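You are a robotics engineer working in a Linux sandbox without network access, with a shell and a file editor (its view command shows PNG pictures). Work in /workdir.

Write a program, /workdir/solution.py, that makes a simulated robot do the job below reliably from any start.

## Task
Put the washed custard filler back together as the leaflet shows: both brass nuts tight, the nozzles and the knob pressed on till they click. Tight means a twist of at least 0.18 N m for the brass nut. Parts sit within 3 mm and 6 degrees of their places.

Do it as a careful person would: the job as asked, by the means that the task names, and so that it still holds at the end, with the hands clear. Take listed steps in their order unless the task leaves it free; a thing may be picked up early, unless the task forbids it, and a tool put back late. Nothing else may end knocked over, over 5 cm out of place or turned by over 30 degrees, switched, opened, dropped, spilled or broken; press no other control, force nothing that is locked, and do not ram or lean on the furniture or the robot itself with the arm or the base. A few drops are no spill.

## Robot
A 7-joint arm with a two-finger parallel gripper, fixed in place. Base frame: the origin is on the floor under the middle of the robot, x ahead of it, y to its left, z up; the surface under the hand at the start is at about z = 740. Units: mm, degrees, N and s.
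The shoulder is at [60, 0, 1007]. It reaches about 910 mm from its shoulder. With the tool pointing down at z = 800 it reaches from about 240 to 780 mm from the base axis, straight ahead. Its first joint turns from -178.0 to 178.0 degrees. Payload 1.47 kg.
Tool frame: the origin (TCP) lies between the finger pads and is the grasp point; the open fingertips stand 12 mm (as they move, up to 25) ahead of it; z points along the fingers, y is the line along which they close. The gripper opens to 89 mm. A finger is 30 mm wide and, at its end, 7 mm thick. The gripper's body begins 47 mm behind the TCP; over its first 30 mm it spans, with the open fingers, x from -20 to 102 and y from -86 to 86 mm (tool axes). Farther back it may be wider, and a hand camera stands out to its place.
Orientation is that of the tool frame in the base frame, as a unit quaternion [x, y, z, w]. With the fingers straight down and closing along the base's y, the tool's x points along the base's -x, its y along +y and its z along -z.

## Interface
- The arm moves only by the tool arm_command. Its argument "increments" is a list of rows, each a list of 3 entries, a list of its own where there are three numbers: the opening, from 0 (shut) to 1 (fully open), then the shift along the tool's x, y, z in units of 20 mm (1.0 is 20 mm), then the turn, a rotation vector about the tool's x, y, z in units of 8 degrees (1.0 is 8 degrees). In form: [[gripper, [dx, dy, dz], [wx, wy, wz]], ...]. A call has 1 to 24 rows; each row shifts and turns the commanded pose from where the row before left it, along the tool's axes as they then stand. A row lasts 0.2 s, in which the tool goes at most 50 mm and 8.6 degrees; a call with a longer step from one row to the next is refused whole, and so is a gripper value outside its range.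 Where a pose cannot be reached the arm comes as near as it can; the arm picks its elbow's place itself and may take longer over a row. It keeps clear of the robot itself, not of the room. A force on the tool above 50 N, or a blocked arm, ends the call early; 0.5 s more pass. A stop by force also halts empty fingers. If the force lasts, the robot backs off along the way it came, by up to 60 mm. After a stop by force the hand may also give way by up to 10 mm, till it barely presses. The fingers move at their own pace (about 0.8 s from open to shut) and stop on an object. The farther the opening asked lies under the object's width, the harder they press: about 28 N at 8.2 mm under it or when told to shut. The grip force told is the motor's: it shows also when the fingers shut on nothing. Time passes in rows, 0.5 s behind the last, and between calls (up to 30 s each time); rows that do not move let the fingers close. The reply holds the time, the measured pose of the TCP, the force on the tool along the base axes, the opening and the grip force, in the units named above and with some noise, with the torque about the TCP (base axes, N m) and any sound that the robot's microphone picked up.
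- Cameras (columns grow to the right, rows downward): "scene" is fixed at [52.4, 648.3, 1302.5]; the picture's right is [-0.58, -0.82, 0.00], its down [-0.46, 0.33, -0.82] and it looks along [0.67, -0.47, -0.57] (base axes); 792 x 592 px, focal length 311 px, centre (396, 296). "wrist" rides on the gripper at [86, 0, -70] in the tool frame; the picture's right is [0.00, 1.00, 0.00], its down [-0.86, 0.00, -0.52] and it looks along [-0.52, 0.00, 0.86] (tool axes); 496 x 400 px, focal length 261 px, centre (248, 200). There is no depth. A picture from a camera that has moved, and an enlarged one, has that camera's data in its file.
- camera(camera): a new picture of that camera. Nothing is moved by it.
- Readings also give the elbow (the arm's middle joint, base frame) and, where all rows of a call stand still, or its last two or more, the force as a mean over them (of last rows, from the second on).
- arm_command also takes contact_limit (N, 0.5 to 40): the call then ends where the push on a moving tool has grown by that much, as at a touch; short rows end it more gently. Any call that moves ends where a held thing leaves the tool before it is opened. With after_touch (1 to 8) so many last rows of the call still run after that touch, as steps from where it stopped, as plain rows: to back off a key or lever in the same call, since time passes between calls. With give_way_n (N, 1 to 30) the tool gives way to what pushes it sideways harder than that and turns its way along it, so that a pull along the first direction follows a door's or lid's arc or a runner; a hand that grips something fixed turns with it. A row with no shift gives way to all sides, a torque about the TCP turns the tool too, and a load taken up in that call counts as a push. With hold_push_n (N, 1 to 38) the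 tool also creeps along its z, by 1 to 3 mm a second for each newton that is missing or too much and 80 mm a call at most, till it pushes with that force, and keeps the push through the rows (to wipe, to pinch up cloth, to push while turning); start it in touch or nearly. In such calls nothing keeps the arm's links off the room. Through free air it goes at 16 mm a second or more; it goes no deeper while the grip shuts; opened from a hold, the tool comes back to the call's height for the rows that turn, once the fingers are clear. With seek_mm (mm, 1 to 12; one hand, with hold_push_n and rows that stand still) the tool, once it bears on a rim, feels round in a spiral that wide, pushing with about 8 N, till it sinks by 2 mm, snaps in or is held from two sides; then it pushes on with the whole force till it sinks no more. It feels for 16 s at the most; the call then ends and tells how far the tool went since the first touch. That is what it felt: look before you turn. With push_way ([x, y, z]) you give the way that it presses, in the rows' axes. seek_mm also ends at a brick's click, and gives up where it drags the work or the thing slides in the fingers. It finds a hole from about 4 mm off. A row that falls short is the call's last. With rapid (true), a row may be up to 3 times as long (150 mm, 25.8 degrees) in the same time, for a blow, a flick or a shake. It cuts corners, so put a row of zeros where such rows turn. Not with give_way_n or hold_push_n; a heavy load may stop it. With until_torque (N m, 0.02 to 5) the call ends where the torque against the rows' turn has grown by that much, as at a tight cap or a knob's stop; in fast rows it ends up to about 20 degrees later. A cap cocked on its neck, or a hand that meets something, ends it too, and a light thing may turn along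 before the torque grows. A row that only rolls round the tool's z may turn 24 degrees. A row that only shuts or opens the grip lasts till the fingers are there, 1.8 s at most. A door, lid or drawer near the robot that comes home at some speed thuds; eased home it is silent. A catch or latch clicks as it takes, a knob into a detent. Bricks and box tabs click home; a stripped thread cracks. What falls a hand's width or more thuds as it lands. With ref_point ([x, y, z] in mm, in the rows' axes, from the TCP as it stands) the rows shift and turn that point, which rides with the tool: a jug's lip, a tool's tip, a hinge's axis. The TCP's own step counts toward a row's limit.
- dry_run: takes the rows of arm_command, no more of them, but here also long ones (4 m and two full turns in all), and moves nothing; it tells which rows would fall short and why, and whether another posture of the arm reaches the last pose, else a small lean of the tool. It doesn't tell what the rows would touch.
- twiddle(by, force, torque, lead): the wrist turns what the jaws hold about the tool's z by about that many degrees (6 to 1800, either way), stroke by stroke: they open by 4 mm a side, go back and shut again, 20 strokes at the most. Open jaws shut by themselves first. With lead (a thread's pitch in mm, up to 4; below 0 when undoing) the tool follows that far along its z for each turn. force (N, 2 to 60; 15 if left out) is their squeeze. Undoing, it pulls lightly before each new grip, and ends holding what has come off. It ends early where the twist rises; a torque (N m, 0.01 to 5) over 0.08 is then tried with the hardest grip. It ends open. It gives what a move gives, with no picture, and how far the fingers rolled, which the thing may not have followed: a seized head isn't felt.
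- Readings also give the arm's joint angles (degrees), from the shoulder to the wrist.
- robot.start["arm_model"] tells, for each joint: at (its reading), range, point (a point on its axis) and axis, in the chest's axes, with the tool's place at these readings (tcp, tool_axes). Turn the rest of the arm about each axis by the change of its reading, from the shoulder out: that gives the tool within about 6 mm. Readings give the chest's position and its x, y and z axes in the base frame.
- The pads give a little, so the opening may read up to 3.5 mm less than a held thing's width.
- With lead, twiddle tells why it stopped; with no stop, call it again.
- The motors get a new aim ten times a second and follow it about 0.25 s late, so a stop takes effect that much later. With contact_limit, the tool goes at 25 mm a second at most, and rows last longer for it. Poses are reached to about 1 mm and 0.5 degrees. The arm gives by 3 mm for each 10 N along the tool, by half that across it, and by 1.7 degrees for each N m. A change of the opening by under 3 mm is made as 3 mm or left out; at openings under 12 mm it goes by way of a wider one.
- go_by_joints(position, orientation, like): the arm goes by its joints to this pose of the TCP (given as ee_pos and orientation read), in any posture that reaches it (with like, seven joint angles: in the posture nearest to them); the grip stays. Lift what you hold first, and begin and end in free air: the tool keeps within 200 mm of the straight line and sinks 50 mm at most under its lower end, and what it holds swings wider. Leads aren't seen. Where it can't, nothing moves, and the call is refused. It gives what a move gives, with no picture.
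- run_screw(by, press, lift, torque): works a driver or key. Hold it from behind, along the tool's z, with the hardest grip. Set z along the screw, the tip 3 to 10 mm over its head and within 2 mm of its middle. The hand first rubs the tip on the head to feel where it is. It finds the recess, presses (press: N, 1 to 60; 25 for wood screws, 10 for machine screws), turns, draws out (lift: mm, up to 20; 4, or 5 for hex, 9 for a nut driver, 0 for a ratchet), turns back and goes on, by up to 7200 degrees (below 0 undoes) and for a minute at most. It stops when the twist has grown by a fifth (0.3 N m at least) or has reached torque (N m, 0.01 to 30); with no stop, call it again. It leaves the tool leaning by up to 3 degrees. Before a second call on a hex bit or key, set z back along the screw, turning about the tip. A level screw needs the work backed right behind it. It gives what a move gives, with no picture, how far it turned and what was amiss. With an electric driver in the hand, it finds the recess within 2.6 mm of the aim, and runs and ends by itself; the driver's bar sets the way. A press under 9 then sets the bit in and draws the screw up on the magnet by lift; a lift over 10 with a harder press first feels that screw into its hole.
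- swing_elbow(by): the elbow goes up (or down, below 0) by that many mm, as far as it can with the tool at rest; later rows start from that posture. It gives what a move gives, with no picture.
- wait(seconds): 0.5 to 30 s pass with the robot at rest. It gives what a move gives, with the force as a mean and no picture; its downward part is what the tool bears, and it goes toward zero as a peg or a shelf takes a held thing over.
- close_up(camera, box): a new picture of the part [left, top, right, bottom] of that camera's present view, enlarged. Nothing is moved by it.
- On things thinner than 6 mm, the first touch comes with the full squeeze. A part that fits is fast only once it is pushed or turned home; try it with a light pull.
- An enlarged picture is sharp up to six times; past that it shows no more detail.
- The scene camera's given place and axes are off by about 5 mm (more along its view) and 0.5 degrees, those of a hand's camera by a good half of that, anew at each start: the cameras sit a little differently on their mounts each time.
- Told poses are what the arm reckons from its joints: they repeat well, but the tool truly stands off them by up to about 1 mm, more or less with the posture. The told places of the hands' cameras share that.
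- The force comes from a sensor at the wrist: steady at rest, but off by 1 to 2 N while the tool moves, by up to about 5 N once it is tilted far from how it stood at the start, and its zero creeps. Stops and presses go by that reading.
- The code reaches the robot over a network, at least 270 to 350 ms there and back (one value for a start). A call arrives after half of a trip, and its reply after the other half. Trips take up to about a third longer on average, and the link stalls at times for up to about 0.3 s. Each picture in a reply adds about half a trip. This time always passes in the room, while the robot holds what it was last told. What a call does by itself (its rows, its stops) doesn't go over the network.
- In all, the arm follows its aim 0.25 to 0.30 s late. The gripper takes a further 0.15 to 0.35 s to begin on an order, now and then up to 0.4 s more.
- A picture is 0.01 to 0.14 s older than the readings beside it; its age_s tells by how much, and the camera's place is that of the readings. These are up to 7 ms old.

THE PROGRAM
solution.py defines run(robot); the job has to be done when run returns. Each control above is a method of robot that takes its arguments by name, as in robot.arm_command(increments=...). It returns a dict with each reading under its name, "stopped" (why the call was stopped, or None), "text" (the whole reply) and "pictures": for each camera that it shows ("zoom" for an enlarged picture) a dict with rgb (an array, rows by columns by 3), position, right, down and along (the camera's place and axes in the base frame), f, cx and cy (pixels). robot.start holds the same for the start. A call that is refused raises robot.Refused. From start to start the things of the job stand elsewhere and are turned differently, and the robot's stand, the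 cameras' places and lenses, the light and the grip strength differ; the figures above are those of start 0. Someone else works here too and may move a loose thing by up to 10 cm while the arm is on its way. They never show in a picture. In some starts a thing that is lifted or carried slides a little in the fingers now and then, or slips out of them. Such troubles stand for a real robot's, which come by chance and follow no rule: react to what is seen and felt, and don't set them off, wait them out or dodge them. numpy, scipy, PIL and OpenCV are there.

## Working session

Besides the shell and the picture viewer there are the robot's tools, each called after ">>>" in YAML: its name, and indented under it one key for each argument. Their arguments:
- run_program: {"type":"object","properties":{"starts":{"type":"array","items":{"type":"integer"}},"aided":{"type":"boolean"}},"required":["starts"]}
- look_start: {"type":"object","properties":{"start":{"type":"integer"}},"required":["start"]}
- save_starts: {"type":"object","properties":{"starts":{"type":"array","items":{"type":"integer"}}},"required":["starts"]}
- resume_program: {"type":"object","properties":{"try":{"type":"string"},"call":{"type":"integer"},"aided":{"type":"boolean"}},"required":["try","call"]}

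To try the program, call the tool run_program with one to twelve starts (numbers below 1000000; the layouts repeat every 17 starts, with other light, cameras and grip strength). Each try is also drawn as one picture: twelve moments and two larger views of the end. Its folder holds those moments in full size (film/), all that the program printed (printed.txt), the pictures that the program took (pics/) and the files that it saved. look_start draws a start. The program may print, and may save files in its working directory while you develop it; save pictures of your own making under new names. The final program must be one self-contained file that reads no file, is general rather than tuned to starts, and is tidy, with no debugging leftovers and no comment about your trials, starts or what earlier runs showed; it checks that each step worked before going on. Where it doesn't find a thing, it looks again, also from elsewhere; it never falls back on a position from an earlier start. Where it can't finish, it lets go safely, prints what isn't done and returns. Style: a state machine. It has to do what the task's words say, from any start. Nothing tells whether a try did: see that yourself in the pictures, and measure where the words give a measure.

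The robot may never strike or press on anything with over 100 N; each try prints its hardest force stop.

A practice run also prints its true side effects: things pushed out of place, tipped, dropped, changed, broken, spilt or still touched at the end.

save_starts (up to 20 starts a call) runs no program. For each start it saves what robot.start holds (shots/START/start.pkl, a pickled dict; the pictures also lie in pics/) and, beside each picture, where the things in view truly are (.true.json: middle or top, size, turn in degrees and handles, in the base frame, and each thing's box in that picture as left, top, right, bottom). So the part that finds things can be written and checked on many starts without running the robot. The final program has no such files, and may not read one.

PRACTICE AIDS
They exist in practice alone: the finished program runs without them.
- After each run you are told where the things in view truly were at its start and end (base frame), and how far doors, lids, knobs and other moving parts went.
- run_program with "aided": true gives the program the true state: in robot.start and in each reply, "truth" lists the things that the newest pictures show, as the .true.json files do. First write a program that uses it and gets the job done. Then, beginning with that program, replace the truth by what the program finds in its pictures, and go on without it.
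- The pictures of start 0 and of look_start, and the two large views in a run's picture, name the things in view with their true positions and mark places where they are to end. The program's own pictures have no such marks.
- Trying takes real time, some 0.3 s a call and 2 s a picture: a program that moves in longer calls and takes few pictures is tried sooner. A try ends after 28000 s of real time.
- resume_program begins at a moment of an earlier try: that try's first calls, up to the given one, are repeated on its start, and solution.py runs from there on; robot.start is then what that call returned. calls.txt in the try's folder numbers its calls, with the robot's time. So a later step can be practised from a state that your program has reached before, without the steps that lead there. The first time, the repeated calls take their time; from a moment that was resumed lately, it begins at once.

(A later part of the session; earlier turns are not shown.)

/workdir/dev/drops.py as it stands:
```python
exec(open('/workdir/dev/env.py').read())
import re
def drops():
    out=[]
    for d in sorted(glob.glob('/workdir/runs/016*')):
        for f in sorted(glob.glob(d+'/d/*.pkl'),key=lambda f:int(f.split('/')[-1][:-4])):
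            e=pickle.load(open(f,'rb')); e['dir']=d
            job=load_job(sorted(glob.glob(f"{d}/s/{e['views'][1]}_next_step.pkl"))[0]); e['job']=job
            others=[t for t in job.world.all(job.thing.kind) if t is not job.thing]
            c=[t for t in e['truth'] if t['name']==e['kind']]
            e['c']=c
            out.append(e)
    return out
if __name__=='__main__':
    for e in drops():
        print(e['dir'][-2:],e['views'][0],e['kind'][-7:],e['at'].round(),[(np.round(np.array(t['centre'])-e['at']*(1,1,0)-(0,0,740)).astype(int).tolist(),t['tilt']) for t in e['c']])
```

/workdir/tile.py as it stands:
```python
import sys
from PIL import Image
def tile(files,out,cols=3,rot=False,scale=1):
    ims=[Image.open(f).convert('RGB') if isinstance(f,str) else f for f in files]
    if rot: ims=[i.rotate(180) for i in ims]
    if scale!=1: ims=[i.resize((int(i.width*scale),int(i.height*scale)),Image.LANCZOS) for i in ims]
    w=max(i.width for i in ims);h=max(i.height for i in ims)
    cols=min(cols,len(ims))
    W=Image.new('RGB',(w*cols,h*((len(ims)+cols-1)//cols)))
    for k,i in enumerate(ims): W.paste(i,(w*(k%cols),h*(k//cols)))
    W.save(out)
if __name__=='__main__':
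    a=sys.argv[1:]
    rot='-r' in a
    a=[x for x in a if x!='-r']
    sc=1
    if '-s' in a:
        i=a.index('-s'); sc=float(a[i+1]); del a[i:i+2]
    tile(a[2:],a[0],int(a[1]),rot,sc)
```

```bash
cd /workdir && cat src/90*
```

```text
# ---------------------------------------------------------------- the state machine

MOST_SETBACKS = 10
HOME = 2.8
TIGHT = 0.3


class Setback(Exception):
    """Something did not go as it should."""


def require(condition, trouble):
    if not condition:
        raise Setback(trouble)


class Job:
    """Each state is a method that returns the next state. A failed check leads to `recover`.

    `thing` is the part at hand, `hold` its pose in the tool's frame while it is held, `seat` its goal in the host's."""

    def __init__(self, robot):
        self.robot, self.arm = robot, Arm(robot)
        self.world, self.views = None, []
        self.steps = list(STEPS)
        self.begin_step()

    def begin_step(self):
        self.thing = self.grip = self.hold = self.seat = None
        self.setbacks, self.failed_grips, self.felt_home, self.arm.clicks = 0, [], False, 0

    def advance(self, state):
        try:
            return state()
        except (Setback, self.robot.Refused) as trouble:
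            print(f"{self.step.kind.name}, {state.__name__}: {trouble}")
            self.setbacks += 1
            if self.setbacks > MOST_SETBACKS:
                return self.give_up if self.setbacks < MOST_SETBACKS + 4 else None
            return self.recover

    # ------------------------------------------------------------ what the states share

    @property
    def step(self):
        return self.steps[0] if self.steps else STEPS[-1]

    @property
    def host(self):
        return self.world.all(self.step.host)[0]

    @property
    def seen(self):
        """The score from which a fit counts; a part that has had to be looked for may show less well."""
        return max(0.32, 0.5 - 0.06 * self.setbacks)

    def off_seat(self, pose):
        """How far a pose is out along the seat's axis, how far beside it, and by how many degrees it is turned."""
        relative, period = inverse(self.host.pose @ self.step.seat) @ pose, self.step.kind.period
        yaw = abs(wrap(heading(relative[:3, 0]), period)) if period >= 90 else 0.0
        return relative[2, 3], length(relative[:2, 3]), max(yaw, angle_between(relative[:3, 2], UP))

    def engaged(self, pose):
        out, beside, turned = self.off_seat(pose)
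        return -6 < out < self.step.lead_in + 1.5 and beside < 6 and turned < 15

    def seated(self, pose):
        out, beside, turned = self.off_seat(pose)
        return abs(out) < 3.5 and beside < 3.5 and turned < 6

    def distance_out(self):
        return self.off_seat(self.arm.pose @ self.hold)[0]

    def tool_for(self, distance):
        """The tool's pose that has the held part this far out from its seat."""
        return self.host.pose @ self.seat @ shift(z=distance) @ inverse(self.hold)

    def goals(self, thing):
        goals = [self.host.pose @ self.step.seat @ spin for spin in thing.kind.spins]
        if self.engaged(thing.pose):
            return [min(goals, key=lambda goal: length(rotvec(inverse(goal) @ thing.pose)))]
        return goals

    def holding(self):
        return self.hold is not None and self.arm.width > 0.45 * self.grip.width

    def travel(self, goal):
        held = self.hold is not None
        obstacles = self.world.obstacles(*[self.thing] * held) if self.world else []
        load = (self.thing.kind.shape, self.hold) if held else None
        free = self.arm.follow(plan_route(self.arm, goal, obstacles, load) + [goal])
        require(free and rows_needed(self.arm.pose, goal, 10) < 0.6, self.arm.stopped or "the arm fell short")

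    def slide_to(self, distance, limit):
        """Move the held part along the seat's axis, unless the force on it grows by the limit."""
        axis = (self.host.pose @ self.seat)[:3, 2]
        self.arm.line(shift(*axis * (distance - self.distance_out())) @ self.arm.aim, 4, contact_limit=limit)
        require(self.holding(), "it slipped out of the fingers")

    def push(self, force, rows=10, **options):
        self.arm.stand(rows, hold_push_n=force, push_way=(-self.hold[:3, 2]).tolist(), **options)
        require(self.holding(), "it slipped out of the fingers")

    def let_go(self):
        if self.hold is not None:
            self.thing.pose, self.hold = self.arm.pose @ self.hold, None
        self.arm.open(self.grip.opening)

    def withdraw(self):
        over, before, _ = way_in(self.arm.aim)
        self.arm.follow(straight(self.arm.aim, before, 13) + straight(before, over))

    def over_seat(self, height, opening):
        """An upright pose of the tool with its fingertips this high over the seat."""
        tool = swing(self.arm.aim[:3, 2], -UP) @ self.arm.aim
        tool[:3, 3] = carry(self.host.pose @ self.seat, UP * (height + fingertip(opening)))
        return tool

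    def overlook(self, place):
        """Two views from above of the surroundings of a place."""
        bearing, radius = heading(place - SHOULDER), np.clip(length((place - SHOULDER)[:2]) - 35, 280, 690)
        views = []
        for side in (-1, 1):
            aside = side * np.degrees((45 + 8 * self.setbacks) / radius)
            tool = within_reach(from_polar([bearing + aside, radius, max(TABLE + 220, place[2] + 110), 0, -26, 0]))
            while tool[2, 3] < TABLE + 400 and clearance(tool, FULL_OPENING, self.world.obstacles(), 50) < 50:
                tool = raised(tool, 20)
            self.travel(tool)
            views.append(self.arm.look())
        return views

    def see_thing(self):
        """Measure where the part lies. Tells how far (mm) it is from where it was thought to be."""
        thing, shape, others = self.thing, self.thing.kind.shape, self.world.bodies(self.thing)
        before = thing.skin
        view = self.arm.look(before)
        fit = best_fit(Fit([view], shape, thing.pose, LEANING if thing.kind in PLATES else LYING, 5, others),
                       Fit([view], shape, thing.pose, LEANING, 9, others))
        require(fit.score > self.seen, "it is not where it was")
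        thing.pose = fit.pose
        return length(thing.skin - before).max()

    def see_hold(self):
        """Measure how the part sits in the fingers, between which it may have slid or swung."""
        thing, arm = self.thing, self.arm
        guess, shape, others = arm.pose @ self.hold, thing.kind.shape, self.world.bodies(thing)
        view = arm.look(carry(guess, shape.skin), 12)
        guess = arm.pose @ self.hold
        fit = best_fit(Fit([view], shape, guess, FIRM_HOLD, 2.5, others, arm.pose),
                       Fit([view], shape, guess, LOOSE_HOLD, 6, others, arm.pose))
        if fit.score < 0.55:
            whole = arm.look()
            swings = [about(carry(guess, self.grip.pinch), turn(*angle * arm.pose[:3, 1])) @ guess
                      for angle in np.arange(-60, 60, 200 / shape.radius)]
            hits = rummage([whole], thing.kind, swings, lattice(16, 1) @ (arm.pose @ turn(x=90))[:3, :3].T)
            fit = best_fit(fit, *[Fit([view, whole], shape, pose, LOOSE_HOLD, 4, others, arm.pose) for _, pose in hits[:3]])
        require(fit.score > self.seen, "it does not sit in the fingers as it should")
        thing.pose, self.hold = fit.pose, inverse(arm.pose) @ fit.pose

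    def see_host(self):
        """Measure the base and the part's host from where the hand is. False if the base is not where it was."""
        for host in dict.fromkeys((self.world.all(BASE)[0], self.host)):
            view = self.arm.look(host.skin, 8)
            fit = best_fit(*[Fit([view], host.kind.shape, host.pose, spread, reach, self.world.bodies(host))
                             for spread, reach in ((SETTLED, 3), (LYING, 9))])
            if fit.score > 0.35:
                self.world.move(host, fit.pose)
            elif fit.traces and host.kind is BASE:
                return False
        return True

    def held_grip(self):
        grip = copy.copy(self.grip)
        grip.tool, grip.least_room = inverse(self.hold), -1.0
        return grip

    def put_down(self, goals):
        """Set the held part down on the table, so that it can be taken from there to one of the goals."""
        _, grip, rest = plan_detour(self.world, self.thing, [(0, self.held_grip())], goals)
        require(grip, "there is no place to set it down")
        self.travel(raised(rest @ grip.tool, grip.lift))
        self.arm.line(raised(rest @ grip.tool, -1), 4, contact_limit=6)
        self.let_go()
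        self.thing.pose = rest
        self.withdraw()

    # ------------------------------------------------------------ states: getting to know the table

    def sweep(self):
        scene = View(self.robot.start["pictures"]["scene"])
        middle = heading(scene.on_level(scene.centre, TABLE)[0] - SHOULDER) - 10 + wrap(9 * self.setbacks, 40)
        self.views, self.arm.opening = [], FULL_OPENING
        for radius, height, lean, offsets in ((530, 1100, -34, range(60, -61, -20)), (370, 1070, -24, range(-45, 56, 25))):
            for offset in offsets:
                self.travel(from_polar([middle + offset, radius, height, 0, lean, 0]))
                self.views.append(self.arm.look())
        return self.take_stock if self.world else self.calibrate

    def calibrate(self):
        rough = World(self.views)
        base = rough.spot(rough.mosaic(self.views), BASE) or rough.hunt(self.views, BASE, rough.unexplained(self.views, BASE))
        require(base, "the filler's base is not to be seen")
        bearing, radius = to_polar(shift(*base.middle) @ turn(x=180))[:2]
        views = []
        for roll in (135, 45, -45, -135):
            self.travel(from_polar([bearing, radius, TABLE + 200, 0, 0, roll]))
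            views.append(self.arm.look(base.skin))
        correction, base.pose = calibrate(views, BASE.shape, base.pose)
        require(all(Fit([view], BASE.shape, base.pose, SETTLED, 1.5).score > 0.35 for view in views), "the base has moved")
        self.arm.correction = correction
        for view in self.views:
            view.pose = view.told @ correction
        self.world = World(self.views)
        self.world.things, self.world.floor = [base], float(base.pose[2, 3])
        return self.take_stock

    def take_stock(self):
        world = self.world
        for kinds in (PARTS[:9], (STAND, *PARTS[9:])):
            mosaic = world.mosaic(self.views)
            for kind in world.missing(kinds):
                world.add(world.spot(mosaic, kind))
        for kind in world.missing(PARTS):
            world.add(world.hunt(self.views, kind, world.unexplained(self.views, kind)))
        world.supports = world.supports or [(SUPPORT, t.pose) for t in world.things if t.kind in PLATES]
        require(self.setbacks or not world.missing(PARTS), "not all parts are to be seen")
        return self.choose

    # ------------------------------------------------------------ states: one step of the leaflet

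    def choose(self):
        world = self.world
        loose = [thing for thing in world.all(self.step.kind) if not thing.mounted]
        require(loose, "it is not to be seen")
        loose = [thing for thing in loose if self.engaged(thing.pose)] or loose
        holds = [grip for grip in self.step.kind.grips if grip not in self.failed_grips]
        picks = {thing: usable_grips(world, thing, holds) for thing in loose}
        for planner in (plan_direct, plan_detour):
            _, grip, goal, self.thing = cheapest((*planner(world, t, picks[t], self.goals(t)), t) for t in loose)
            if grip:
                self.grip, self.seat = grip, inverse(self.host.pose) @ goal
                return self.approach
        self.failed_grips = []
        raise Setback("there is no way to grip it")

    def approach(self):
        self.arm.opening = self.grip.opening
        self.travel(way_in(self.thing.pose @ self.grip.tool)[0])
        require(self.see_thing() < 25, "it is not where it was")
        over, before, tool = way_in(self.thing.pose @ self.grip.tool)
        require(clearance(tool, self.grip.opening, self.world.obstacles(self.thing)) > -1, "another thing is in the way")
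        require(self.arm.follow(straight(self.arm.aim, before, 20)), "the arm was stopped")
        return self.pick

    def pick(self):
        thing, arm, grip = self.thing, self.arm, self.grip
        self.see_thing()
        _, before, tool = way_in(thing.pose @ grip.tool)
        arm.follow([before] + straight(before, tool, 5), contact_limit=5)
        require(length((arm.pose - tool)[:3, 3]) < 4, "the fingers met something")
        arm.open(0)
        require(abs(arm.width - grip.width) < 5 and arm.width > 1.4, "the fingers missed it")
        self.hold, self.felt_home = grip.hold.copy(), False
        self.hold[[0, 2], 3] -= (inverse(tool) @ arm.pose)[[0, 2], 3]
        return self.align if self.engaged(thing.pose) else self.lift

    def lift(self):
        require(self.arm.line(raised(self.arm.aim, self.grip.lift), 12) and self.holding(), "it slipped out of the fingers")
        self.see_hold()
        return self.carry

    def carry(self):
        _, grip, goal = plan_direct(self.world, self.thing, [(0, self.held_grip())], self.goals(self.thing))
        if not grip:
            return self.set_down
        self.seat = inverse(self.host.pose) @ goal
        self.travel(self.tool_for(self.step.lead_in + 18))
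        require(self.holding(), "it slipped out of the fingers")
        return self.align

    def set_down(self):
        self.put_down(self.goals(self.thing) if self.setbacks < 5 else [])
        return self.choose

    def align(self):
        self.see_hold()
        if not self.see_host():
            return self.find_base
        distance = self.distance_out()
        if distance > self.step.lead_in + 2:
            require(rows_needed(self.arm.pose, self.tool_for(distance), 10) < 0.6, "it has shifted")
        self.arm.line(self.tool_for(np.clip(distance, 0.5, self.step.lead_in + 4)), 5, contact_limit=12)
        return self.insert

    def insert(self):
        stalls = 0
        while self.distance_out() > self.step.firm + HOME:
            before = self.distance_out()
            self.slide_to(-1.5, 6)
            if self.distance_out() > max(before - 1, self.step.firm + HOME):
                require(stalls < 2, "it does not go onto its seat")
                stalls += 1
                self.push(9, 6, seek_mm=2 + min(self.setbacks, 3))
                require(self.distance_out() < before - 1.5, "it does not go onto its seat")
        return {KNOB: self.press_down, NOZZLE: self.press_on, NUT: self.screw}.get(self.step.kind, self.release)

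    def press_down(self):
        """The knob takes more force than the grip passes on, so the shut fingertips press it."""
        arm = self.arm
        self.let_go()
        top = self.over_seat(KNOB.shape.high[2], 0)
        arm.follow(straight(arm.aim, raised(arm.aim, 25), 13) + straight(raised(arm.aim, 25), raised(top, 10)))
        arm.open(0)
        arm.line(raised(top, -3), 2.5, contact_limit=4)
        for force in (34, 38):
            if not arm.clicks:
                arm.stand(12, hold_push_n=force)
        arm.stand(6, hold_push_n=1)
        arm.line(raised(top, 10))
        require(arm.clicks, "it did not click")
        return self.release

    def press_on(self):
        for force in (12, 16, 22):
            if not self.arm.clicks:
                self.push(force)
        self.push(1, 6)
        require(self.arm.clicks, "it did not click")
        return self.release

    def screw(self):
        arm = self.arm
        height = np.clip(self.distance_out(), 0, self.step.firm) + 3
        self.let_go()
        arm.line(self.over_seat(height, self.grip.width), 4, contact_limit=8)
        for _ in range(5):
            if not arm.read(self.robot.twiddle(by=1800, force=20, torque=TIGHT, lead=1.25)):
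                break
        require("torque asked" in (arm.stopped or ""), "it did not come tight")
        return self.release

    def release(self):
        self.let_go()
        self.thing.pose, self.felt_home = self.host.pose @ self.seat, True
        self.withdraw()
        return self.verify

    def verify(self):
        thing = self.thing
        view = self.arm.look(thing.skin)
        fits = [Fit([view], thing.kind.shape, thing.pose, spread, 4, self.world.bodies(thing)) for spread in (LYING, LEANING)]
        fit = fits[fits[1].score > fits[0].score + 0.2]
        require(fit.score > 0.3 and self.seated(fit.pose), "it is not on its seat")
        return self.next_step

    def next_step(self):
        self.thing.pose, self.thing.mounted = self.host.pose @ self.seat, True
        self.steps.pop(0)
        self.begin_step()
        return self.choose if self.steps else self.finish

    def finish(self):
        self.arm.line(raised(self.arm.aim, 40))
        print("The custard filler is assembled.")

    # ------------------------------------------------------------ states: when something went wrong

    def recover(self):
        arm = self.arm
        arm.stand(1)
        if not self.thing:
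            return self.sweep
        if not self.holding():
            if self.grip:
                self.let_go()
            self.withdraw()
            self.failed_grips += [self.grip] * (self.setbacks > 1)
            return self.search
        afresh = self.setbacks % 4 == 0
        if self.engaged(arm.pose @ self.hold):
            self.slide_to(self.step.lead_in + 15 if afresh else self.distance_out() + 5, 14)
            if self.engaged(arm.pose @ self.hold) or not afresh:
                return self.align
        arm.line(raised(arm.aim, 20))
        if afresh:
            return self.set_down
        self.see_hold()
        return self.carry

    def search(self):
        """Look for the part round the place where it was last: on the table, then on top of other things."""
        world, lost, kind = self.world, self.thing, self.step.kind
        self.arm.opening = FULL_OPENING
        views = self.overlook(lost.middle)
        world.things.remove(lost)
        heights = np.arange(0, max(bottom(*lost.body) - world.floor, 12) + 8, 12)
        self.thing = (world.spot(world.mosaic(views), kind) or world.hunt(views, kind, [lost.middle], heights)
                      or world.hunt(views, kind, world.unexplained(views, kind)))
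        if self.felt_home and (not self.thing or self.seated(self.thing.pose)):
            self.thing = lost
        world.add(self.thing)
        require(self.thing, "it is not to be seen")
        return self.next_step if self.thing is lost else self.choose

    def find_base(self):
        base = self.world.all(BASE)[0]
        self.arm.line(raised(self.arm.aim, 70))
        views = self.overlook(base.middle + 130 * UP)
        found = self.world.hunt(views, BASE, base.middle + lattice(100, 70))
        if found:
            self.world.move(base, found.pose)
        raise Setback("the base has moved" if found else "the base is not to be seen")

    def give_up(self):
        if self.setbacks == MOST_SETBACKS + 1:
            print("Not done:", ", ".join(step.kind.name for step in self.steps))
        if self.holding() and not self.engaged(self.arm.pose @ self.hold):
            self.put_down([])
        elif self.grip:
            self.let_go()
            self.withdraw()


def run(robot):
    job = Job(robot)
    state = job.sweep
    while state:
        state = job.advance(state)
```

```bash
cd /workdir && cat dev/hunt_new.py dev/t_hunt2.py; cat build.py; ls dev
```

```text
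def sphere(count):
    """Directions spread evenly all round."""
    z, angle = 1 - 2 * fractions(count, 1), np.pi * (3 - np.sqrt(5)) * np.arange(count)
    return with_z(np.sqrt(1 - z * z)[:, None] * np.stack([np.cos(angle), np.sin(angle)], axis=1), z)


def spaced(rows, count):
    return rows[np.int32(fractions(count, 1) * len(rows))]


class Swarm:
    """Searches a few views for a thing in any pose: many random poses are rated, and the best ones climb uphill."""
    SIDES, POINTS = sphere(120), 64

    def __init__(self, views, kind, floor, others):
        self.views, self.kind, self.floor = views, kind, floor
        shape, outlines, counts = kind.shape, [], []
        for side in self.SIDES:
            edges, silhouette = shape.contours(shape.middle + 350 * side)
            lines, rim = spaced(edges, self.POINTS), edges[silhouette]
            out = unit(np.cross(rim[:, 1], side))
            out *= 2.5 * np.sign(np.sum(out * (rim[:, 2] + rim[:, 3]), axis=1))[:, None]
            bare = ~shape.hides(rim[:, 0] + out - 2 * shape.radius * side, 1e4 * side)
            rim, out = spaced(rim[bare, 0], self.POINTS // 2), spaced(out[bare], self.POINTS // 2)
            outlines.append(np.vstack([lines[:, 0], lines[:, 0] + lines[:, 1], rim - out, rim + out]))
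            counts.append(len(edges))
        self.outlines, self.richness = np.float32(outlines - shape.middle), (counts / np.mean(counts)) ** PAR['r']
        self.hull = shape.skin[np.unique(np.argmax(self.SIDES @ shape.skin.T, axis=1))] - shape.middle
        self.fields = []
        for view in views:
            fresh = view.open_area()
            colour = view.colour(kind.colour) * (fresh + view.open_area(others)) / 2
            for other in others:
                for pixel in view.project(carry(other[1], Trace(view, *other).edges[:, 0])):
                    cv2.circle(fresh, np.int32(pixel + 0.5).tolist(), 2, PAR['k'], -1)
            edges = grain(view.tone, PAR['nz'], 1.0) * fresh
            self.fields.append(np.dstack([*edges, colour, colour + PAR['e'] * np.hypot(*edges) ** 2]))

    def blurred(self, blur):
        """The fields blurred by so many mm, with the edges kept about as strong."""
        gain = max(1, blur / PAR['g'])
        return [cv2.GaussianBlur(field, (0, 0), blur * view.focal / (view.eye[2] - TABLE)) * np.float32([gain, gain, 1, 1])
                for view, field in zip(self.views, self.fields)]

    def rate(self, places, turns, fields):
        scores, count = np.zeros(len(places)), self.POINTS
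        for view, field in zip(self.views, fields):
            sides = np.argmax(((view.eye - places)[:, None] @ turns)[:, 0] @ self.SIDES.T, axis=1)
            local = self.outlines[sides] @ np.float32(turns.transpose(0, 2, 1) @ view.pose[:3, :3])
            local += np.float32(carry(inverse(view.pose), places))[:, None]
            pixels = np.float32(view.centre) + local[..., :2] * (view.focal / np.maximum(local[..., 2:], 1))
            u, v = np.moveaxis(pixels[:, count:2 * count] - pixels[:, :count], 2, 0)
            edges, colours = sample(field, pixels[:, :count]), sample(field, pixels[:, 2 * count:])[..., 2]
            normals = np.stack([v * v - u * u, -2 * u * v]) / (u * u + v * v + 1e-4)
            agreement = edges[..., 0] * normals[0] + edges[..., 1] * normals[1]
            one_way = np.hypot(*np.mean(agreement * normals, axis=2))
            scores += (agreement.mean(axis=1) - PAR['l'] * one_way) * self.richness[sides]
            scores += PAR['ci'] * colours[:, :count // 2].mean(axis=1) - PAR['co'] * colours[:, count // 2:].mean(axis=1)
        sunk = self.floor - places[:, 2] - (turns[:, 2] @ self.hull.T).min(axis=1)
        return scores / len(self.views) - np.maximum(sunk - 2, 0) / 30

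    def scatter(self, room, fields, random, count=10000):
        """Random poses: near the points of `room` that show the colour, and half of them lying about level."""
        odds = np.prod([sample(field, view.project(room))[..., 3].ravel() + 1e-3 for view, field in zip(self.views, fields)],
                       axis=0, dtype=float) ** (PAR['pow'] / len(self.views))
        places = room.reshape(-1, 3)[random.choice(len(odds), count, p=odds / odds.sum())] + random.normal(0, 3, (count, 3))
        turns = Rotation.from_quat(random.normal(size=(count, 4))).as_matrix()
        level = np.array([(turn(z=yaw) @ rest)[:3, :3] for rest in self.kind.rests for yaw in range(0, 360, 3)])
        turns[::2] = Rotation.from_rotvec(random.normal(0, 0.2, (count // 2, 3))).as_matrix() @ random.choice(level, count // 2)
        places[:, 2] = np.maximum(places[:, 2], self.floor - (turns[:, 2] @ self.hull.T).min(axis=1))
        return places, turns

    def search(self, room):
        """The likeliest poses with the middle near one of the points of `room`, as (score, pose) with the best first."""
        shape, random = self.kind.shape, np.random.default_rng(PAR['seed'])
        blur = 1 + shape.radius / PAR['b']
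        room = room[:len(room) // 50 * 50].reshape(50, -1, 3)
        places, turns = self.scatter(room, self.blurred(shape.radius / 3), random, PAR['n'])
        fields = self.blurred(blur)
        scores = np.concatenate([self.rate(*batch, fields) for batch in zip(np.split(places, 20), np.split(turns, 20))])
        for keep, share in ((1000, 1), (600, 0.8), (400, 0.6), (200, 0.45), (100, 0.3), (50, 0.2), (25, 0.15)):
            order = np.argsort(-scores)
            niches = np.round(np.hstack([places / (10 + shape.radius / 3), 2 * turns[:, :, 2]]))[order]
            best = order[np.sort(np.unique(niches, axis=0, return_index=True)[1])[:keep]]
            places, turns, fields = places[best], turns[best], self.blurred(share * blur)
            for _ in range(PAR['it']):
                step = (share * blur + 0.3) * random.normal(size=(2, len(best), 12, 3)) * np.linspace(0, 1.4, 12)[:, None]
                places = (places[:, None] + step[0] * (1, 1, 1.5)).reshape(-1, 3)
                turns = Rotation.from_rotvec(step[1].reshape(-1, 3) * (2, 2, 1) / shape.radius).as_matrix() @ turns.repeat(12, axis=0)
                scores = self.rate(places, turns, fields)
                best = scores.reshape(-1, 12).argmax(axis=1) + 12 * np.arange(len(best))
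                places, turns, scores = places[best], turns[best], scores[best]
        poses = np.tile(np.eye(4), (len(places), 1, 1))
        poses[:, :3, :3], poses[:, :3, 3] = turns, places - turns @ shape.middle
        return [(scores[i], poses[i]) for i in np.argsort(-scores)]


def room(self, shape, others):
    """Points at which the middle of a thing could come to rest: on the table or on other things."""
    step = 5 + shape.radius / 10
    points = np.stack(np.meshgrid(np.arange(-500, 500, step), np.arange(-275, 275, step), np.arange(2, 290, step)), axis=-1)
    points = carry(self.table, points.reshape(-1, 3))
    distance = points[:, 2] - self.floor
    for other, pose in others:
        local = carry(inverse(pose), points)
        near = np.all((local > other.low - shape.radius) & (local < other.high + shape.radius), axis=1)
        distance[near] = np.minimum(distance[near], other.distance(local[near]))
    points = points[(distance > 0) & (distance < 8 + 0.75 * shape.radius)]
    return points[LEAFLET_BOARD.distance(carry(inverse(self.leaflet[1]), points)) > 0]


def hunt(self, views, kind):
    shape, found = kind.shape, []
    others = [thing.body for thing in self.things if kind is not BASE or not (thing.kind is BASE or thing.mounted)]
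    firm = [t.body for t in self.things if t.mounted or t.kind in (BASE, kind)]
    hits = Swarm(views, kind, self.floor, [self.leaflet] + others).search(room(self, shape, [*others, *self.supports]))
    for score, pose in hits[:10]:
        fit = Fit(views, shape, pose, LEANING, 4, others)
        touch = min(bottom(shape, fit.pose) - self.floor, gap((shape, fit.pose), firm))
        if PAR.get('v'): print('    ', round(score, 2), round(fit.score, 2), carry(fit.pose, shape.middle).round(), round(angle_between(fit.pose[:3, 2], UP)), round(touch, 1))
        if fit.score > 0.25 and -6 < touch:
            t = sighting(views, kind, fit, score * PAR['w']); t.fs = fit.score
            found.append(t)
    return max(found, key=lambda thing: thing.score, default=None)
PAR = dict(ci=0.4, co=0.2, pow=3, n=100000, b=15, g=2, r=0.5, k=0.3, it=4, seed=0, l=0.7, e=2, nz=3, w=2)
__name__='x'
exec(open('/workdir/dev/drops.py').read()); exec(open('/workdir/dev/hunt_new.py').read())
import os
for a in sys.argv[1:]:
    if '=' in a: PAR[a.split('=')[0]]=eval(a.split('=')[1])
E=drops()
def one(i):
    e=E[i]; job=e['job']; W=job.world; kind=job.thing.kind
    W.things=[t for t in W.things if not t.mounted and t is not job.thing]
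    views=[load_view(e['dir'],n) for n in e['views']]
    t0=time.time(); t=hunt(W,views,kind)
    err=min(length(t.middle-c['centre']) for c in e['c']) if t else -1
    vis=[int(sum(v.sees(np.array([c['centre']]),W.bodies())[0] for v in views)) for c in e['c']]
    return i,kind.name[-7:],err,(round(float(t.score-t.fs)/PAR["w"],2),round(t.fs,2),round(angle_between(t.pose[:3,2],UP))) if t else None,[c['tilt'] for c in e['c']],vis,round(time.time()-t0,1),t.pose if t else None
ids=PAR.get('ids',range(len(E)))
pid=os.fork()
res=[one(i) for i in list(ids)[(pid==0)::2]]
if pid==0: pickle.dump(res,open('/tmp/half.pkl','wb')); os._exit(0)
os.wait(); res=sorted(res+pickle.load(open('/tmp/half.pkl','rb')),key=lambda r:r[0])
for r in res:
    if PAR.get('all') or not 0<=r[2]<6: print(r[0],r[1],round(r[2],1),*r[3:7])
print('good',sum(0<=r[2]<6 for r in res),len(res),'time',np.mean([r[6] for r in res]))
if 'ids' not in PAR: pickle.dump(res,open('/tmp/hunt_res.pkl','wb'))
import glob,sys
head='"""Puts the custard filler back together, in the order of its leaflet."""\n'
src=head+''.join(open(f).read() for f in sorted(glob.glob('/workdir/src/*.py')))
args=dict(a.split('=',1) for a in sys.argv[1:] if '=' in a)
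if 'final' not in sys.argv:
    D={'live':True}
    if 'until' in args: D['until']=int(args['until'])
    if 'resume' in args:
        r,c=args['resume'].split(':'); D['resume']=sorted(glob.glob(f'/workdir/runs/{r}*/s/{c}*.pkl'))[0]; print(D['resume'])
    if 'noscrew' in sys.argv: D['noscrew']=True
    if 'code' in args: D['code']=open(args['code']).read()
    src+=f'\n\nDEV = {D!r}\n'+open('/workdir/dev/hook.py').read()
open('/workdir/solution.py','w').write(src)
compile(src,'solution.py','exec')
C0.pkl
arm0.py
data.py
drops.py
env.py
fill.py
hook.py
hunt_new.py
lib0.py
meas.py
meas2.py
rect.py
src_012
src_015
t_fake.py
t_hunt2.py
t_hv.py
t_mc.py
t_plan.py
t_replay.py
t_search.py
t_survey.py
w
```

```bash
cd /workdir && cat dev/hook.py dev/env.py dev/t_fake.py dev/drops.py dev/t_replay.py ed.py lg.py
```

```text
# ================================================================ DEV HOOKS (not part of the final program)
import pickle as _pk, os as _os, time as _time, sys as _sys, re as _re, traceback as _tb, io as _io
from PIL import Image as _Im
np.set_printoptions(precision=2, suppress=True, linewidth=200)
cv2.setNumThreads(1)
_LOG = open('log.txt', 'w', buffering=1) if DEV.get('live') else None
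_S = dict(calls=0, pic=0, state='', clock=0, job=None)
import builtins as _bi
def log(*a):
    _bi.print(*a, file=_LOG)
def pstr(P):
    return f"{P[:3,3]} {rotvec(P)}"
class _Spy:
    def __init__(s, r): s._r = r; s.start = r.start; s.Refused = r.Refused
    def __getattr__(s, name):
        f = getattr(s._r, name)
        def g(**kw):
            r = f(**kw); _S['calls'] += 1
            opts = {k: (np.round(v, 2).tolist()) for k, v in kw.items() if k not in ('increments', 'camera', 'box')}
            if 'clock' in r:
                _S['clock'] = r['clock']
                known = ('clock', 'ee_pos', 'orientation', 'contact_force', 'mean force', 'torque', 'gripper_width', 'grasp_force', 'joint angles', 'elbow', 'chest', 'joints allow')
                extra = ' | '.join(l for l in r['text'].splitlines() if l.strip() and not l.startswith(known))
                log(f"   #{_S['calls']} t{r['clock']} {name}[{len(kw.get('increments', []))}] {opts or ''} p{r['ee_pos']} F{r.get('mean force', r['contact_force'])} T{r['torque']} w{r['gripper_width']} g{r['grasp_force']} J7 {','.join(str(round(x)) for x in r['joint angles'] + r['elbow'])} :: {extra}")
            elif 'truth' in r: _S['truth'] = r['truth']
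            return r
        return g
_look = Arm.look
def _look2(self, *a, **k):
    v = _look(self, *a, **k); v.n = _S['calls']
    _os.makedirs('v', exist_ok=True)
    _pk.dump(dict(rgb=v.rgb.astype('u1'), position=v.told[:3, 3], right=v.told[:3, 0], down=v.told[:3, 1], along=v.told[:3, 2], f=v.focal, cx=v.centre[0] + .5, cy=v.centre[1] + .5, pose=self.pose, w=self.width, corr=self.correction), open(f'v/{v.n}.pkl', 'wb'))
    return v
_KINDS = {k: v for k, v in list(globals().items()) if isinstance(v, Kind)}
_fit = Fit.__init__
_FITS = []
def _fit2(self, views, shape, guess, *a, **k):
    _fit(self, views, shape, guess, *a, **k)
    if _S['state'] in ('sweep', 'take_stock') or shape is TABLE_TOP.shape: return
    name = ([n for n, v in _KINDS.items() if v.shape is shape] + ['?'])[0]
    n = [getattr(v, 'n', -1) for v in views]
    log(f"      fit {name} v{n} score {self.score:.2f} n{sum(len(t.edges) for t in self.traces)} at {carry(self.pose, shape.middle)} moved {carry(self.pose, shape.middle) - carry(guess, shape.middle)} {rotvec(self.pose @ inverse(guess))}")
    for t in self.traces:
        _FITS.append(dict(n=getattr(t.view, 'n', -1), name=name, state=_S['state'], pose=self.pose, guess=guess, score=self.score, px=t.view.project(carry(self.pose, t.edges[:, 0])).astype('f4'), w=t.match(self.pose, 0.4)[1].astype('f2')))
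_GLOBAL = {}
for _k, _v in list(globals().items()):
    if isinstance(_v, Shape): _GLOBAL[_k] = _v
    if isinstance(_v, Kind): _GLOBAL[_k] = _v; _GLOBAL[_k + '.shape'] = _v.shape
for _i, _v in enumerate(STEPS): _GLOBAL[f'step{_i}'] = _v
_IDS = {id(v): k for k, v in _GLOBAL.items()}
class _P(_pk.Pickler):
    def persistent_id(s, o):
        if isinstance(o, _Spy): return 'robot'
        if isinstance(o, View) and hasattr(o, 'n'): return ('view', getattr(o, 'dir', _os.getcwd()), o.n, o.pose.tolist())
        return _IDS.get(id(o))
def load_view(d, n):
    p = _pk.load(open(f'{d}/v/{n}.pkl', 'rb')); v = View(p, p['corr'], fingers(p['pose'], p['w'])); v.n, v.dir, v.tool = n, d, p['pose']
    return v
class _U(_pk.Unpickler):
    robot = None
    def persistent_load(s, k):
        if k == 'robot': return s.robot
        if isinstance(k, tuple):
            v = load_view(k[1], k[2]); v.pose = np.array(k[3]); return v
        return _GLOBAL[k]
    def find_class(s, m, n):
        return globals()[n] if n in ('Job', 'Arm', 'World', 'Thing', 'Grip', 'View', 'Step') else super().find_class(m, n)
def _save(job, name):
    import types
    m = types.ModuleType('solmod'); _sys.modules['solmod'] = m
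    for c in (Job, Arm, World, Thing, Grip, View, Step): c.__module__ = 'solmod'; setattr(m, c.__name__, c)
    _os.makedirs('s', exist_ok=True)
    _P(open(f"s/{_S['calls']}_{name}.pkl", 'wb')).dump(job)
    _pk.dump(_FITS, open('fits.pkl', 'wb'))
def load_job(path, robot=None):
    u = _U(open(path, 'rb')); u.robot = robot
    return u.load()
def run(robot):
    Arm.look = _look2; Fit.__init__ = _fit2
    global print
    _print = globals().get('print', _bi.print)
    def print(*a): _print(*a); log('!!', *a)
    robot = _Spy(robot); t0 = _time.time()
    if DEV.get('resume'):
        job = load_job(DEV['resume'], robot); base = _os.path.basename(DEV['resume'])[:-4].split('_', 1)
        _S['calls'] = int(base[0]); state = getattr(job, base[1])
        if 'ee_pos' in robot.start: job.arm.read(robot.start)
    else:
        job = Job(robot); state = job.sweep
    if DEV.get('noscrew'):
        def screw(self):
            self.let_go(); self.withdraw(); return self.next_step
        Job.screw = screw
    if DEV.get('code'):
        env = dict(globals(), job=job, arm=job.arm, robot=robot, state=state); exec(DEV['code'], env); state = env['state']
    try:
        while state:
            _S['state'] = name = state.__name__
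            _save(job, name)
            done = len(STEPS) - len(job.steps)
            if name == 'choose' and done >= DEV.get('until', 99): break
            extra = ''
            if job.hold is not None and job.steps:
                try: extra = f"hold-vs-nominal {pstr(job.hold @ job.grip.tool)} to-seat {pstr(inverse(job.host.pose @ job.seat) @ job.arm.pose @ job.hold)}"
                except Exception: pass
            log(f"== {name} step {done} {job.steps[0].kind.name if job.steps else ''} call {_S['calls']} t{_S['clock']} real {_time.time() - t0:.0f} cpu {_time.process_time():.0f} {extra}")
            state = job.advance(state) if hasattr(job, 'advance') else state()
            if name == 'take_stock':
                for t in job.world.things: log('   ', t.kind.name, round(t.score, 2), t.middle, round(heading(t.pose[:3, 0])), round(angle_between(t.pose[:3, 2], UP)))
                log('    correction', pstr(job.arm.correction))
    except Exception:
        log(_tb.format_exc()); print(_tb.format_exc()[-600:])
    _save(job, 'end')
    print('left', len(job.steps), 't', _S['clock'], 'real', round(_time.time() - t0), 'cpu', round(_time.process_time()))
import glob,pickle,json,sys,time
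sys.path.insert(0,'/workdir')
for f in sorted(glob.glob('/workdir/src/*.py')): exec(compile(open(f).read(),f,'exec'))
DEV={}
exec(compile(open('/workdir/dev/hook.py').read(),'hook','exec'))
from PIL import Image
from tile import tile
np.set_printoptions(precision=2,suppress=True,linewidth=200)
exec(open('/workdir/dev/data.py').read())
def mkview(d,corr=np.eye(4)): return View(d,corr,fingers(d['pose'],d['w']) if 'pose' in d else ())
def draw(view,shape,pose,sc=2,others=(),gamma=0.7,im=None):
    if im is None: im=cv2.resize((255*(view.rgb/255)**gamma).astype('u1'),None,fx=sc,fy=sc,interpolation=cv2.INTER_CUBIC)
    else: im=np.array(im)
    t=Trace(view,shape,pose,others)
    if len(t.edges):
        t.scan(pose,1); g,w=t.match(pose,0.4)
        for p,k in zip(t.pixels,w): cv2.circle(im,tuple(np.round(((p+.5)*sc-.5)*16).astype(int).tolist()),14,(0,255,0) if k>0.4 else (255,0,255),-1,cv2.LINE_AA,4)
    return Image.fromarray(im)
def rundir(r): return sorted(glob.glob(f'/workdir/runs/{r}*'))[0]
def job_at(r,c): return load_job(sorted(glob.glob(f'{rundir(r)}/s/{c}*.pkl'))[0])
def world_of(s):
    d=_U(open(f'/workdir/dev/w/{s}.pkl','rb')).load(); W=World.__new__(World)
    W.table,W.leaflet,W.floor=d['table'],(LEAFLET_BOARD,d['leaflet']),TABLE
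    W.things=[Thing(*t) for t in d['things']]; W.supports=[(SUPPORT,t.pose) for t in W.things if t.kind in PLATES]
    return W
def birdseye(views,W,h=752,cell=1.25,half=(560,300)):
    x,y=np.meshgrid(np.arange(-half[0],half[0],cell),np.arange(half[1],-half[1],-cell)); P=carry(W.table,np.stack([x,y,0*x],-1)); P[...,2]=h
    tot=0;ws=1e-9
    for v in views:
        px=v.project(P); w=(sample(v.open_area(),px)>0.99)*((v.eye[2]-h)/length(P-v.eye))**60+0.
        tot=tot+w[...,None]*sample(v.rgb,px); ws=ws+w
    ws=ws-1e-9+1e-300
    im=(255*(tot/ws[...,None]/255)**0.7).astype('u1').copy()
    for t in W.things:
        p=carry(inverse(W.table)@t.pose,t.kind.shape.skin); c=np.stack([(p[:,0]+half[0])/cell,(half[1]-p[:,1])/cell],1)
        cv2.polylines(im,[cv2.convexHull(c.astype(np.int32))],True,(0,255,0),1)
    r=carry(inverse(W.table),SHOULDER); cv2.putText(im,f'robot {r[0]:.0f} {r[1]:.0f}',(5,15),0,0.5,(255,255,0))
    return Image.fromarray(im)
"""Logic test: kinematic fake robot, oracle vision, random troubles.  t_fake.py LAYOUT SEED TROUBLE"""
exec(open('/workdir/dev/env.py').read())
import traceback
cv2.setNumThreads(1)
def trial(L,seed,trouble,verbose=False):
    rng=np.random.default_rng(seed); W=world_of(L); TW=world_of(L); true=TW.things
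    S=dict(held=None,hold=None,calls=0,pics=0,notes=[],state='')
    class R:
        class Refused(Exception): pass
        start=pickle.load(open(f'/workdir/shots/{L}/start.pkl','rb'))
        def reply(s,stop=None,text=''):
            S['calls']+=1
            return dict(ee_pos=s.pose[:3,3].tolist(),orientation=Rotation.from_matrix(s.pose[:3,:3]).as_quat().tolist(),gripper_width=s.w,stopped=stop,text=text,contact_force=[0,0,0],**{'joint angles':[0]*6+[-s.roll]})
        def drop(s):
            t=S['held']; S['held']=None; tumble(t,t.middle,40)
        def arm_command(s,increments,contact_limit=None,hold_push_n=None,**k):
            assert 1<=len(increments)<=24
            for g,d,w in increments:
                assert 0<=g<=1 and length(np.array(d))*20<=50 and (length(np.array(w))*8<=8.6 or (abs(w[0])+abs(w[1])+length(np.array(d))<1e-9 and abs(w[2])*8<=24)),(g,d,w)
                new=s.pose@shift(*np.array(d)*20)@turn(*np.array(w)*8)
                if S['held'] is not None and contact_limit and job.engaged(new@S['hold']) and job.off_seat(new@S['hold'])[0]<min(job.step.firm,job.off_seat(s.pose@S['hold'])[0]):
                    ax=(job.host.pose@job.seat)[:3,2]; s.pose=shift(*ax*(job.step.firm-job.off_seat(new@S['hold'])[0]))@new; S['held'].pose=s.pose@S['hold']
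                    return s.reply('touch')
                s.pose=new; s.roll+=wrap(to_polar(new)[5]-s.roll)
                if abs(s.roll)>178: note('roll %.0f'%s.roll)
                if stretch(new)>645: note('stretch')
                want=g*FULL_OPENING
                if S['held'] is not None:
                    S['held'].pose=s.pose@S['hold']
                    if want>s.w: S['held']=None; s.w=want
                    elif S['state'] in('lift','carry') and rng.random()<trouble*0.02:
                        note('DROP'); s.drop(); s.w=0; return s.reply('the held thing left the tool')
                elif want<1 and s.w>1 and job.grip and S['state']!='press_down':
                    t=min(TW.all(job.thing.kind),key=lambda t:length(t.middle-job.thing.middle))
                    if length(t.middle-job.thing.middle)<5: S['held']=t; S['hold']=job.grip.hold.copy(); s.w=job.grip.width-0.5
                    else: s.w=0
                else: s.w=want
                if job.thing and S['state']!='press_down':
                    me=S['held'] or min(TW.all(job.thing.kind),key=lambda t:length(t.middle-job.thing.middle))
                    c=clearance(s.pose,s.w,TW.obstacles(me),3,(me.kind.shape,S['hold']) if S['held'] is not None and S['state'] in('carry','find_base') else None)
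                    if c<-0.5: note('bump %.0f'%c)
            text=''
            if hold_push_n and hold_push_n>=10 and job.step.kind in(KNOB,NOZZLE):
                text='heard: snap\n'
                if S['held'] is not None: s.pose=job.tool_for(0); S['held'].pose=s.pose@S['hold']
            return s.reply(None,text)
        def twiddle(s,**k):
            t=min(TW.all(NUT),key=lambda t:length(t.middle-s.pose[:3,3])); t.pose=job.host.pose@job.seat
            return s.reply('the twist at the wrist rose to the torque asked for')
        def wait(s,**k): return s.reply()
    def note(m):
        m=f"{job.step.kind.name[-6:]}/{S['state']}:{m}"
        if not S['notes'] or S['notes'][-1].split(' ')[:-1]!=m.split(' ')[:-1] or ' ' not in m: S['notes'].append(m)
    def tumble(t,at,r):
        old=t.pose
        for i in range(400):
            a=rng.uniform(0,6.3); d=rng.uniform(0.2,1)*(r+i/2)
            t.pose=shift(at[0]+d*np.cos(a),at[1]+d*np.sin(a),TABLE)@turn(z=rng.uniform(0,360))@t.kind.rests[rng.integers(len(t.kind.rests))]
            if gap(t.body,TW.obstacles(t)+TW.supports)>10 and (np.abs(carry(inverse(TW.table),t.middle)[:2])<(470,250)).all() and length(t.middle[:2])<800: return
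        t.pose=old
    r=R(); job=Job(r); r.pose=job.arm.pose.copy(); r.w=88.9; r.roll=job.arm.roll; job.world=W
    def look(*a):
        S['pics']+=1; v=copy.copy(job.arm.lens); v.pose=r.pose@v.pose; v.screens=[]; return v
    job.arm.look=look
    def fit(self,views,shape,guess,spread,reach=5,*a):
        self.pose,self.score,self.traces=guess,0.1,[1]
        for t in true:
            if t.kind.shape is shape:
                sp=t.kind.spins if t.kind.period else [turn(z=heading((inverse(t.pose)@guess)[:3,0]))]
                p=min((t.pose@x for x in sp),key=lambda p:length(rotvec(inverse(p)@guess)))
                if length(carry(p,shape.skin)-carry(guess,shape.skin)).max()<2*reach: self.pose,self.score=p,0.7
    Fit.__init__=fit
    def find(w,views,kind):
        for t in TW.all(kind):
            if all(length(t.middle-k.middle)>8 for k in w.all(kind)) and any(v.sees(t.middle[None])[0] for v in views): return Thing(kind,t.pose.copy(),1)
    World.mosaic=lambda w,v:v; World.spot=find; World.hunt=lambda w,v,k,*a,**kw:find(w,v,k); World.unexplained=lambda *a:[]
    state=job.choose; out=[]
    globals()['print']=lambda *a: S['notes'].append('<'+' '.join(map(str,a))+'>')
    t0=time.process_time()
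    try:
        while state:
            S['state']=state.__name__
            if S['state'] in('approach','pick') and rng.random()<trouble*0.15 and not job.engaged(job.thing.pose):
                t=min(TW.all(job.thing.kind),key=lambda t:length(t.middle-job.thing.middle)); tumble(t,t.middle,100); note('MOVE')
            state=job.advance(state)
    except Exception: S['notes'].append(traceback.format_exc())
    del globals()['print']
    return f"L{L} seed {seed} left {len(job.steps)} calls {S['calls']} pics {S['pics']} cpu {time.process_time()-t0:.0f} :: "+'; '.join(n for n in S['notes'] if verbose or not re.search('MOVE|DROP|not where it was|slipped out|assembled|left the tool',n))
import re
if __name__=='__main__':
    from multiprocessing import Pool
    Ls=eval(sys.argv[1]); seeds=eval(sys.argv[2])
    with Pool(2) as p:
        for o in p.starmap(trial,[(L,s,float(sys.argv[3]),'-v' in sys.argv) for L in Ls for s in seeds],1): print(o)
exec(open('/workdir/dev/env.py').read())
import re
def drops():
    out=[]
    for d in sorted(glob.glob('/workdir/runs/016*')):
        for f in sorted(glob.glob(d+'/d/*.pkl'),key=lambda f:int(f.split('/')[-1][:-4])):
            e=pickle.load(open(f,'rb')); e['dir']=d
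            job=load_job(sorted(glob.glob(f"{d}/s/{e['views'][1]}_next_step.pkl"))[0]); e['job']=job
            others=[t for t in job.world.all(job.thing.kind) if t is not job.thing]
            c=[t for t in e['truth'] if t['name']==e['kind']]
            e['c']=c
            out.append(e)
    return out
if __name__=='__main__':
    for e in drops():
        print(e['dir'][-2:],e['views'][0],e['kind'][-7:],e['at'].round(),[(np.round(np.array(t['centre'])-e['at']*(1,1,0)-(0,0,740)).astype(int).tolist(),t['tilt']) for t in e['c']])
"""Replays the survey part (sweep, calibrate, take_stock, choose) on recorded views."""
exec(open('/workdir/dev/env.py').read())
import re
for r in sys.argv[1:]:
    d=rundir(r); s=int(d.split('start')[1]); ns=sorted(int(f.split('/')[-1][:-4]) for f in glob.glob(d+'/v/*.pkl'))
    class R:
        class Refused(Exception): pass
        start=pickle.load(open(f'/workdir/shots/{s%17}/start.pkl','rb'))
    job=Job(R()); it=iter(ns)
    job.travel=lambda g: None
    def look(*a):
        v=load_view(d,next(it)); v.pose=v.told@job.arm.correction; return v
    job.arm.look=look
    st=job.sweep; t=time.time()
    while st.__name__ not in('approach','recover'): st=job.advance(st)
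    print(r,st.__name__,round(time.time()-t),[(t.kind.name[-6:],t.middle.round().astype(int).tolist()) for t in job.world.things])
def sub(f,a,b,n=1):
    import glob
    p=glob.glob(f'/workdir/src/{f}*')[0] if f[0].isdigit() else '/workdir/'+f
    s=open(p).read()
    assert s.count(a)>=1, ('missing',f,a[:80])
    assert n==0 or s.count(a)==n, ('count',s.count(a),f,a[:80])
    open(p,'w').write(s.replace(a,b))
def between(f,a,b,new):
    import glob
    p=glob.glob(f'/workdir/src/{f}*')[0] if f[0].isdigit() else '/workdir/'+f
    s=open(p).read(); i=s.index(a); j=s.index(b,i+1) if b else len(s)
    open(p,'w').write(s[:i]+new+s[j:])
# lg.py run steps(comma/-range) [states regex] : print log sections
import sys,glob,re
d=sorted(glob.glob(f'/workdir/runs/{sys.argv[1]}*'))[0]
steps=set()
for x in sys.argv[2].split(','):
    a=list(map(int,x.split('-'))); steps|=set(range(a[0],a[-1]+1))
pat=sys.argv[3] if len(sys.argv)>3 else '.'
heads='-h' in sys.argv
on=False
for l in open(d+'/log.txt'):
    m=re.match(r'== (\w+) step (\d+)',l)
    if m: on=int(m[2]) in steps and re.match(pat,m[1])
    if on and (m or not heads):
        l=l.rstrip().replace('arm_command','A').replace("the force on the tool changed by as much as was asked; the commanded pose now lies on the row's line, as far along as the tool got",'touch').replace('hold-vs-nominal','H').replace("'contact_limit'",'cl').replace('stopped in row','row')
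        l=re.sub(r' (real|cpu) \d+| t[\d.]+| J7 \S+| ::$','',l); l=re.sub(r'\[ +','[',l); l=re.sub(r' +',' ',l).replace(', ',' ')
        print(l[:420])
```

```bash
cd /workdir && ls runs; ls runs/018*; ls start0/pics; cat /tmp/c.py; cat show.py
```

```text
002_start0
003_start0
004_start0
005_start0
005_start4
005_start8
005_start9
006_start1
006_start10
006_start11
006_start12
006_start14
006_start15
006_start16
006_start2
006_start3
006_start5
006_start6
006_start7
007_start0
008_start0
009_start0
010_start0
011_start1
011_start11
011_start15
011_start6
012_start13
012_start19
012_start25
012_start32
013_start23
013_start25
013_start26
013_start32
014_start23
014_start25
014_start26
014_start32
015_start23
015_start25
015_start26
015_start32
016_start21
016_start24
016_start28
016_start29
017_start24
018_start24
calls.txt
film
film.png
fits.pkl
log.txt
printed.txt
s
solution.py
000_scene.json
000_scene.png
000_wrist.json
000_wrist.png
def repose(rise):
    g=raised(arm.pose,rise); p=to_polar(g)
    arm.read(robot.go_by_joints(position=g[:3,3].tolist(),orientation=Rotation.from_matrix(g[:3,:3]).as_quat().tolist(),like=[p[0],0,0,100,0,70,-p[5]]))
arm.opening=FULL_OPENING
try:
    repose(100)
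    job.world=None
    for p in [(58,373,1000,0,-26,0),(118,370,1070,0,-24,0),(70,650,980,0,0,90),(75,300,980,0,0,0),(30,520,980,0,0,-90),(-10,650,980,0,-20,0),(-50,370,1070,0,-24,0),(-30,280,980,0,0,0),(40,520,980,20,0,130),(80,650,980,0,0,0),(40,520,980,0,0,0),(70,330,980,0,0,0)]:
        try: job.travel(from_polar(p))
        except Exception as e: log('FAIL',p,e)
except Exception as e: log('EXC',e)
state=None
# show.py run n1 n2 ... : views with fit overlays -> /tmp/a.png
import sys,glob,pickle,cv2,numpy as np
from PIL import Image
from tile import tile
a=sys.argv[1:]; raw='-raw' in a; a=[x for x in a if x!='-raw']; sc=1.0; cols=3
if '-s' in a: i=a.index('-s'); sc=float(a[i+1]); del a[i:i+2]; cols=max(1,int(1600/(496*sc)))
d=sorted(glob.glob(f'/workdir/runs/{a[0]}*'))[0]; F=pickle.load(open(d+'/fits.pkl','rb'))
have=sorted(int(f.split('/')[-1][:-4]) for f in glob.glob(d+'/v/*.pkl')); ns=[]
for x in a[1:]:
    if '-' in x: lo,hi=map(int,x.split('-')); ns+=[n for n in have if lo<=n<=hi]
    else: ns.append(int(x))
ims=[]
for n in ns:
    p=pickle.load(open(f'{d}/v/{n}.pkl','rb')); im=cv2.resize((255*(p['rgb']/255)**0.75).astype('u1'),None,fx=sc,fy=sc,interpolation=cv2.INTER_CUBIC if sc>1 else cv2.INTER_AREA)
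    best={}
    for f in F:
        if f['n']==n and f['score']>=best.get(f['name'],f)['score']: best[f['name']]=f
    for f in ([] if raw else best.values()):
        for q,w in zip(f['px'],f['w']): cv2.circle(im,tuple(np.round(((q+.5)*sc-.5)*16).astype(int).tolist()),8,(0,255,0) if w>0.4 else (255,0,255),-1,cv2.LINE_AA,4)
    im=np.ascontiguousarray(im[::-1,::-1]) if False else im
    cv2.putText(im,f"{n} "+' '.join(f"{k[:5]} {f['score']:.2f}" for k,f in best.items()),(4,14),0,0.45,(255,255,0),1,cv2.LINE_AA)
    ims.append(Image.fromarray(im))
tile(ims,'/tmp/a.png',cols)
```

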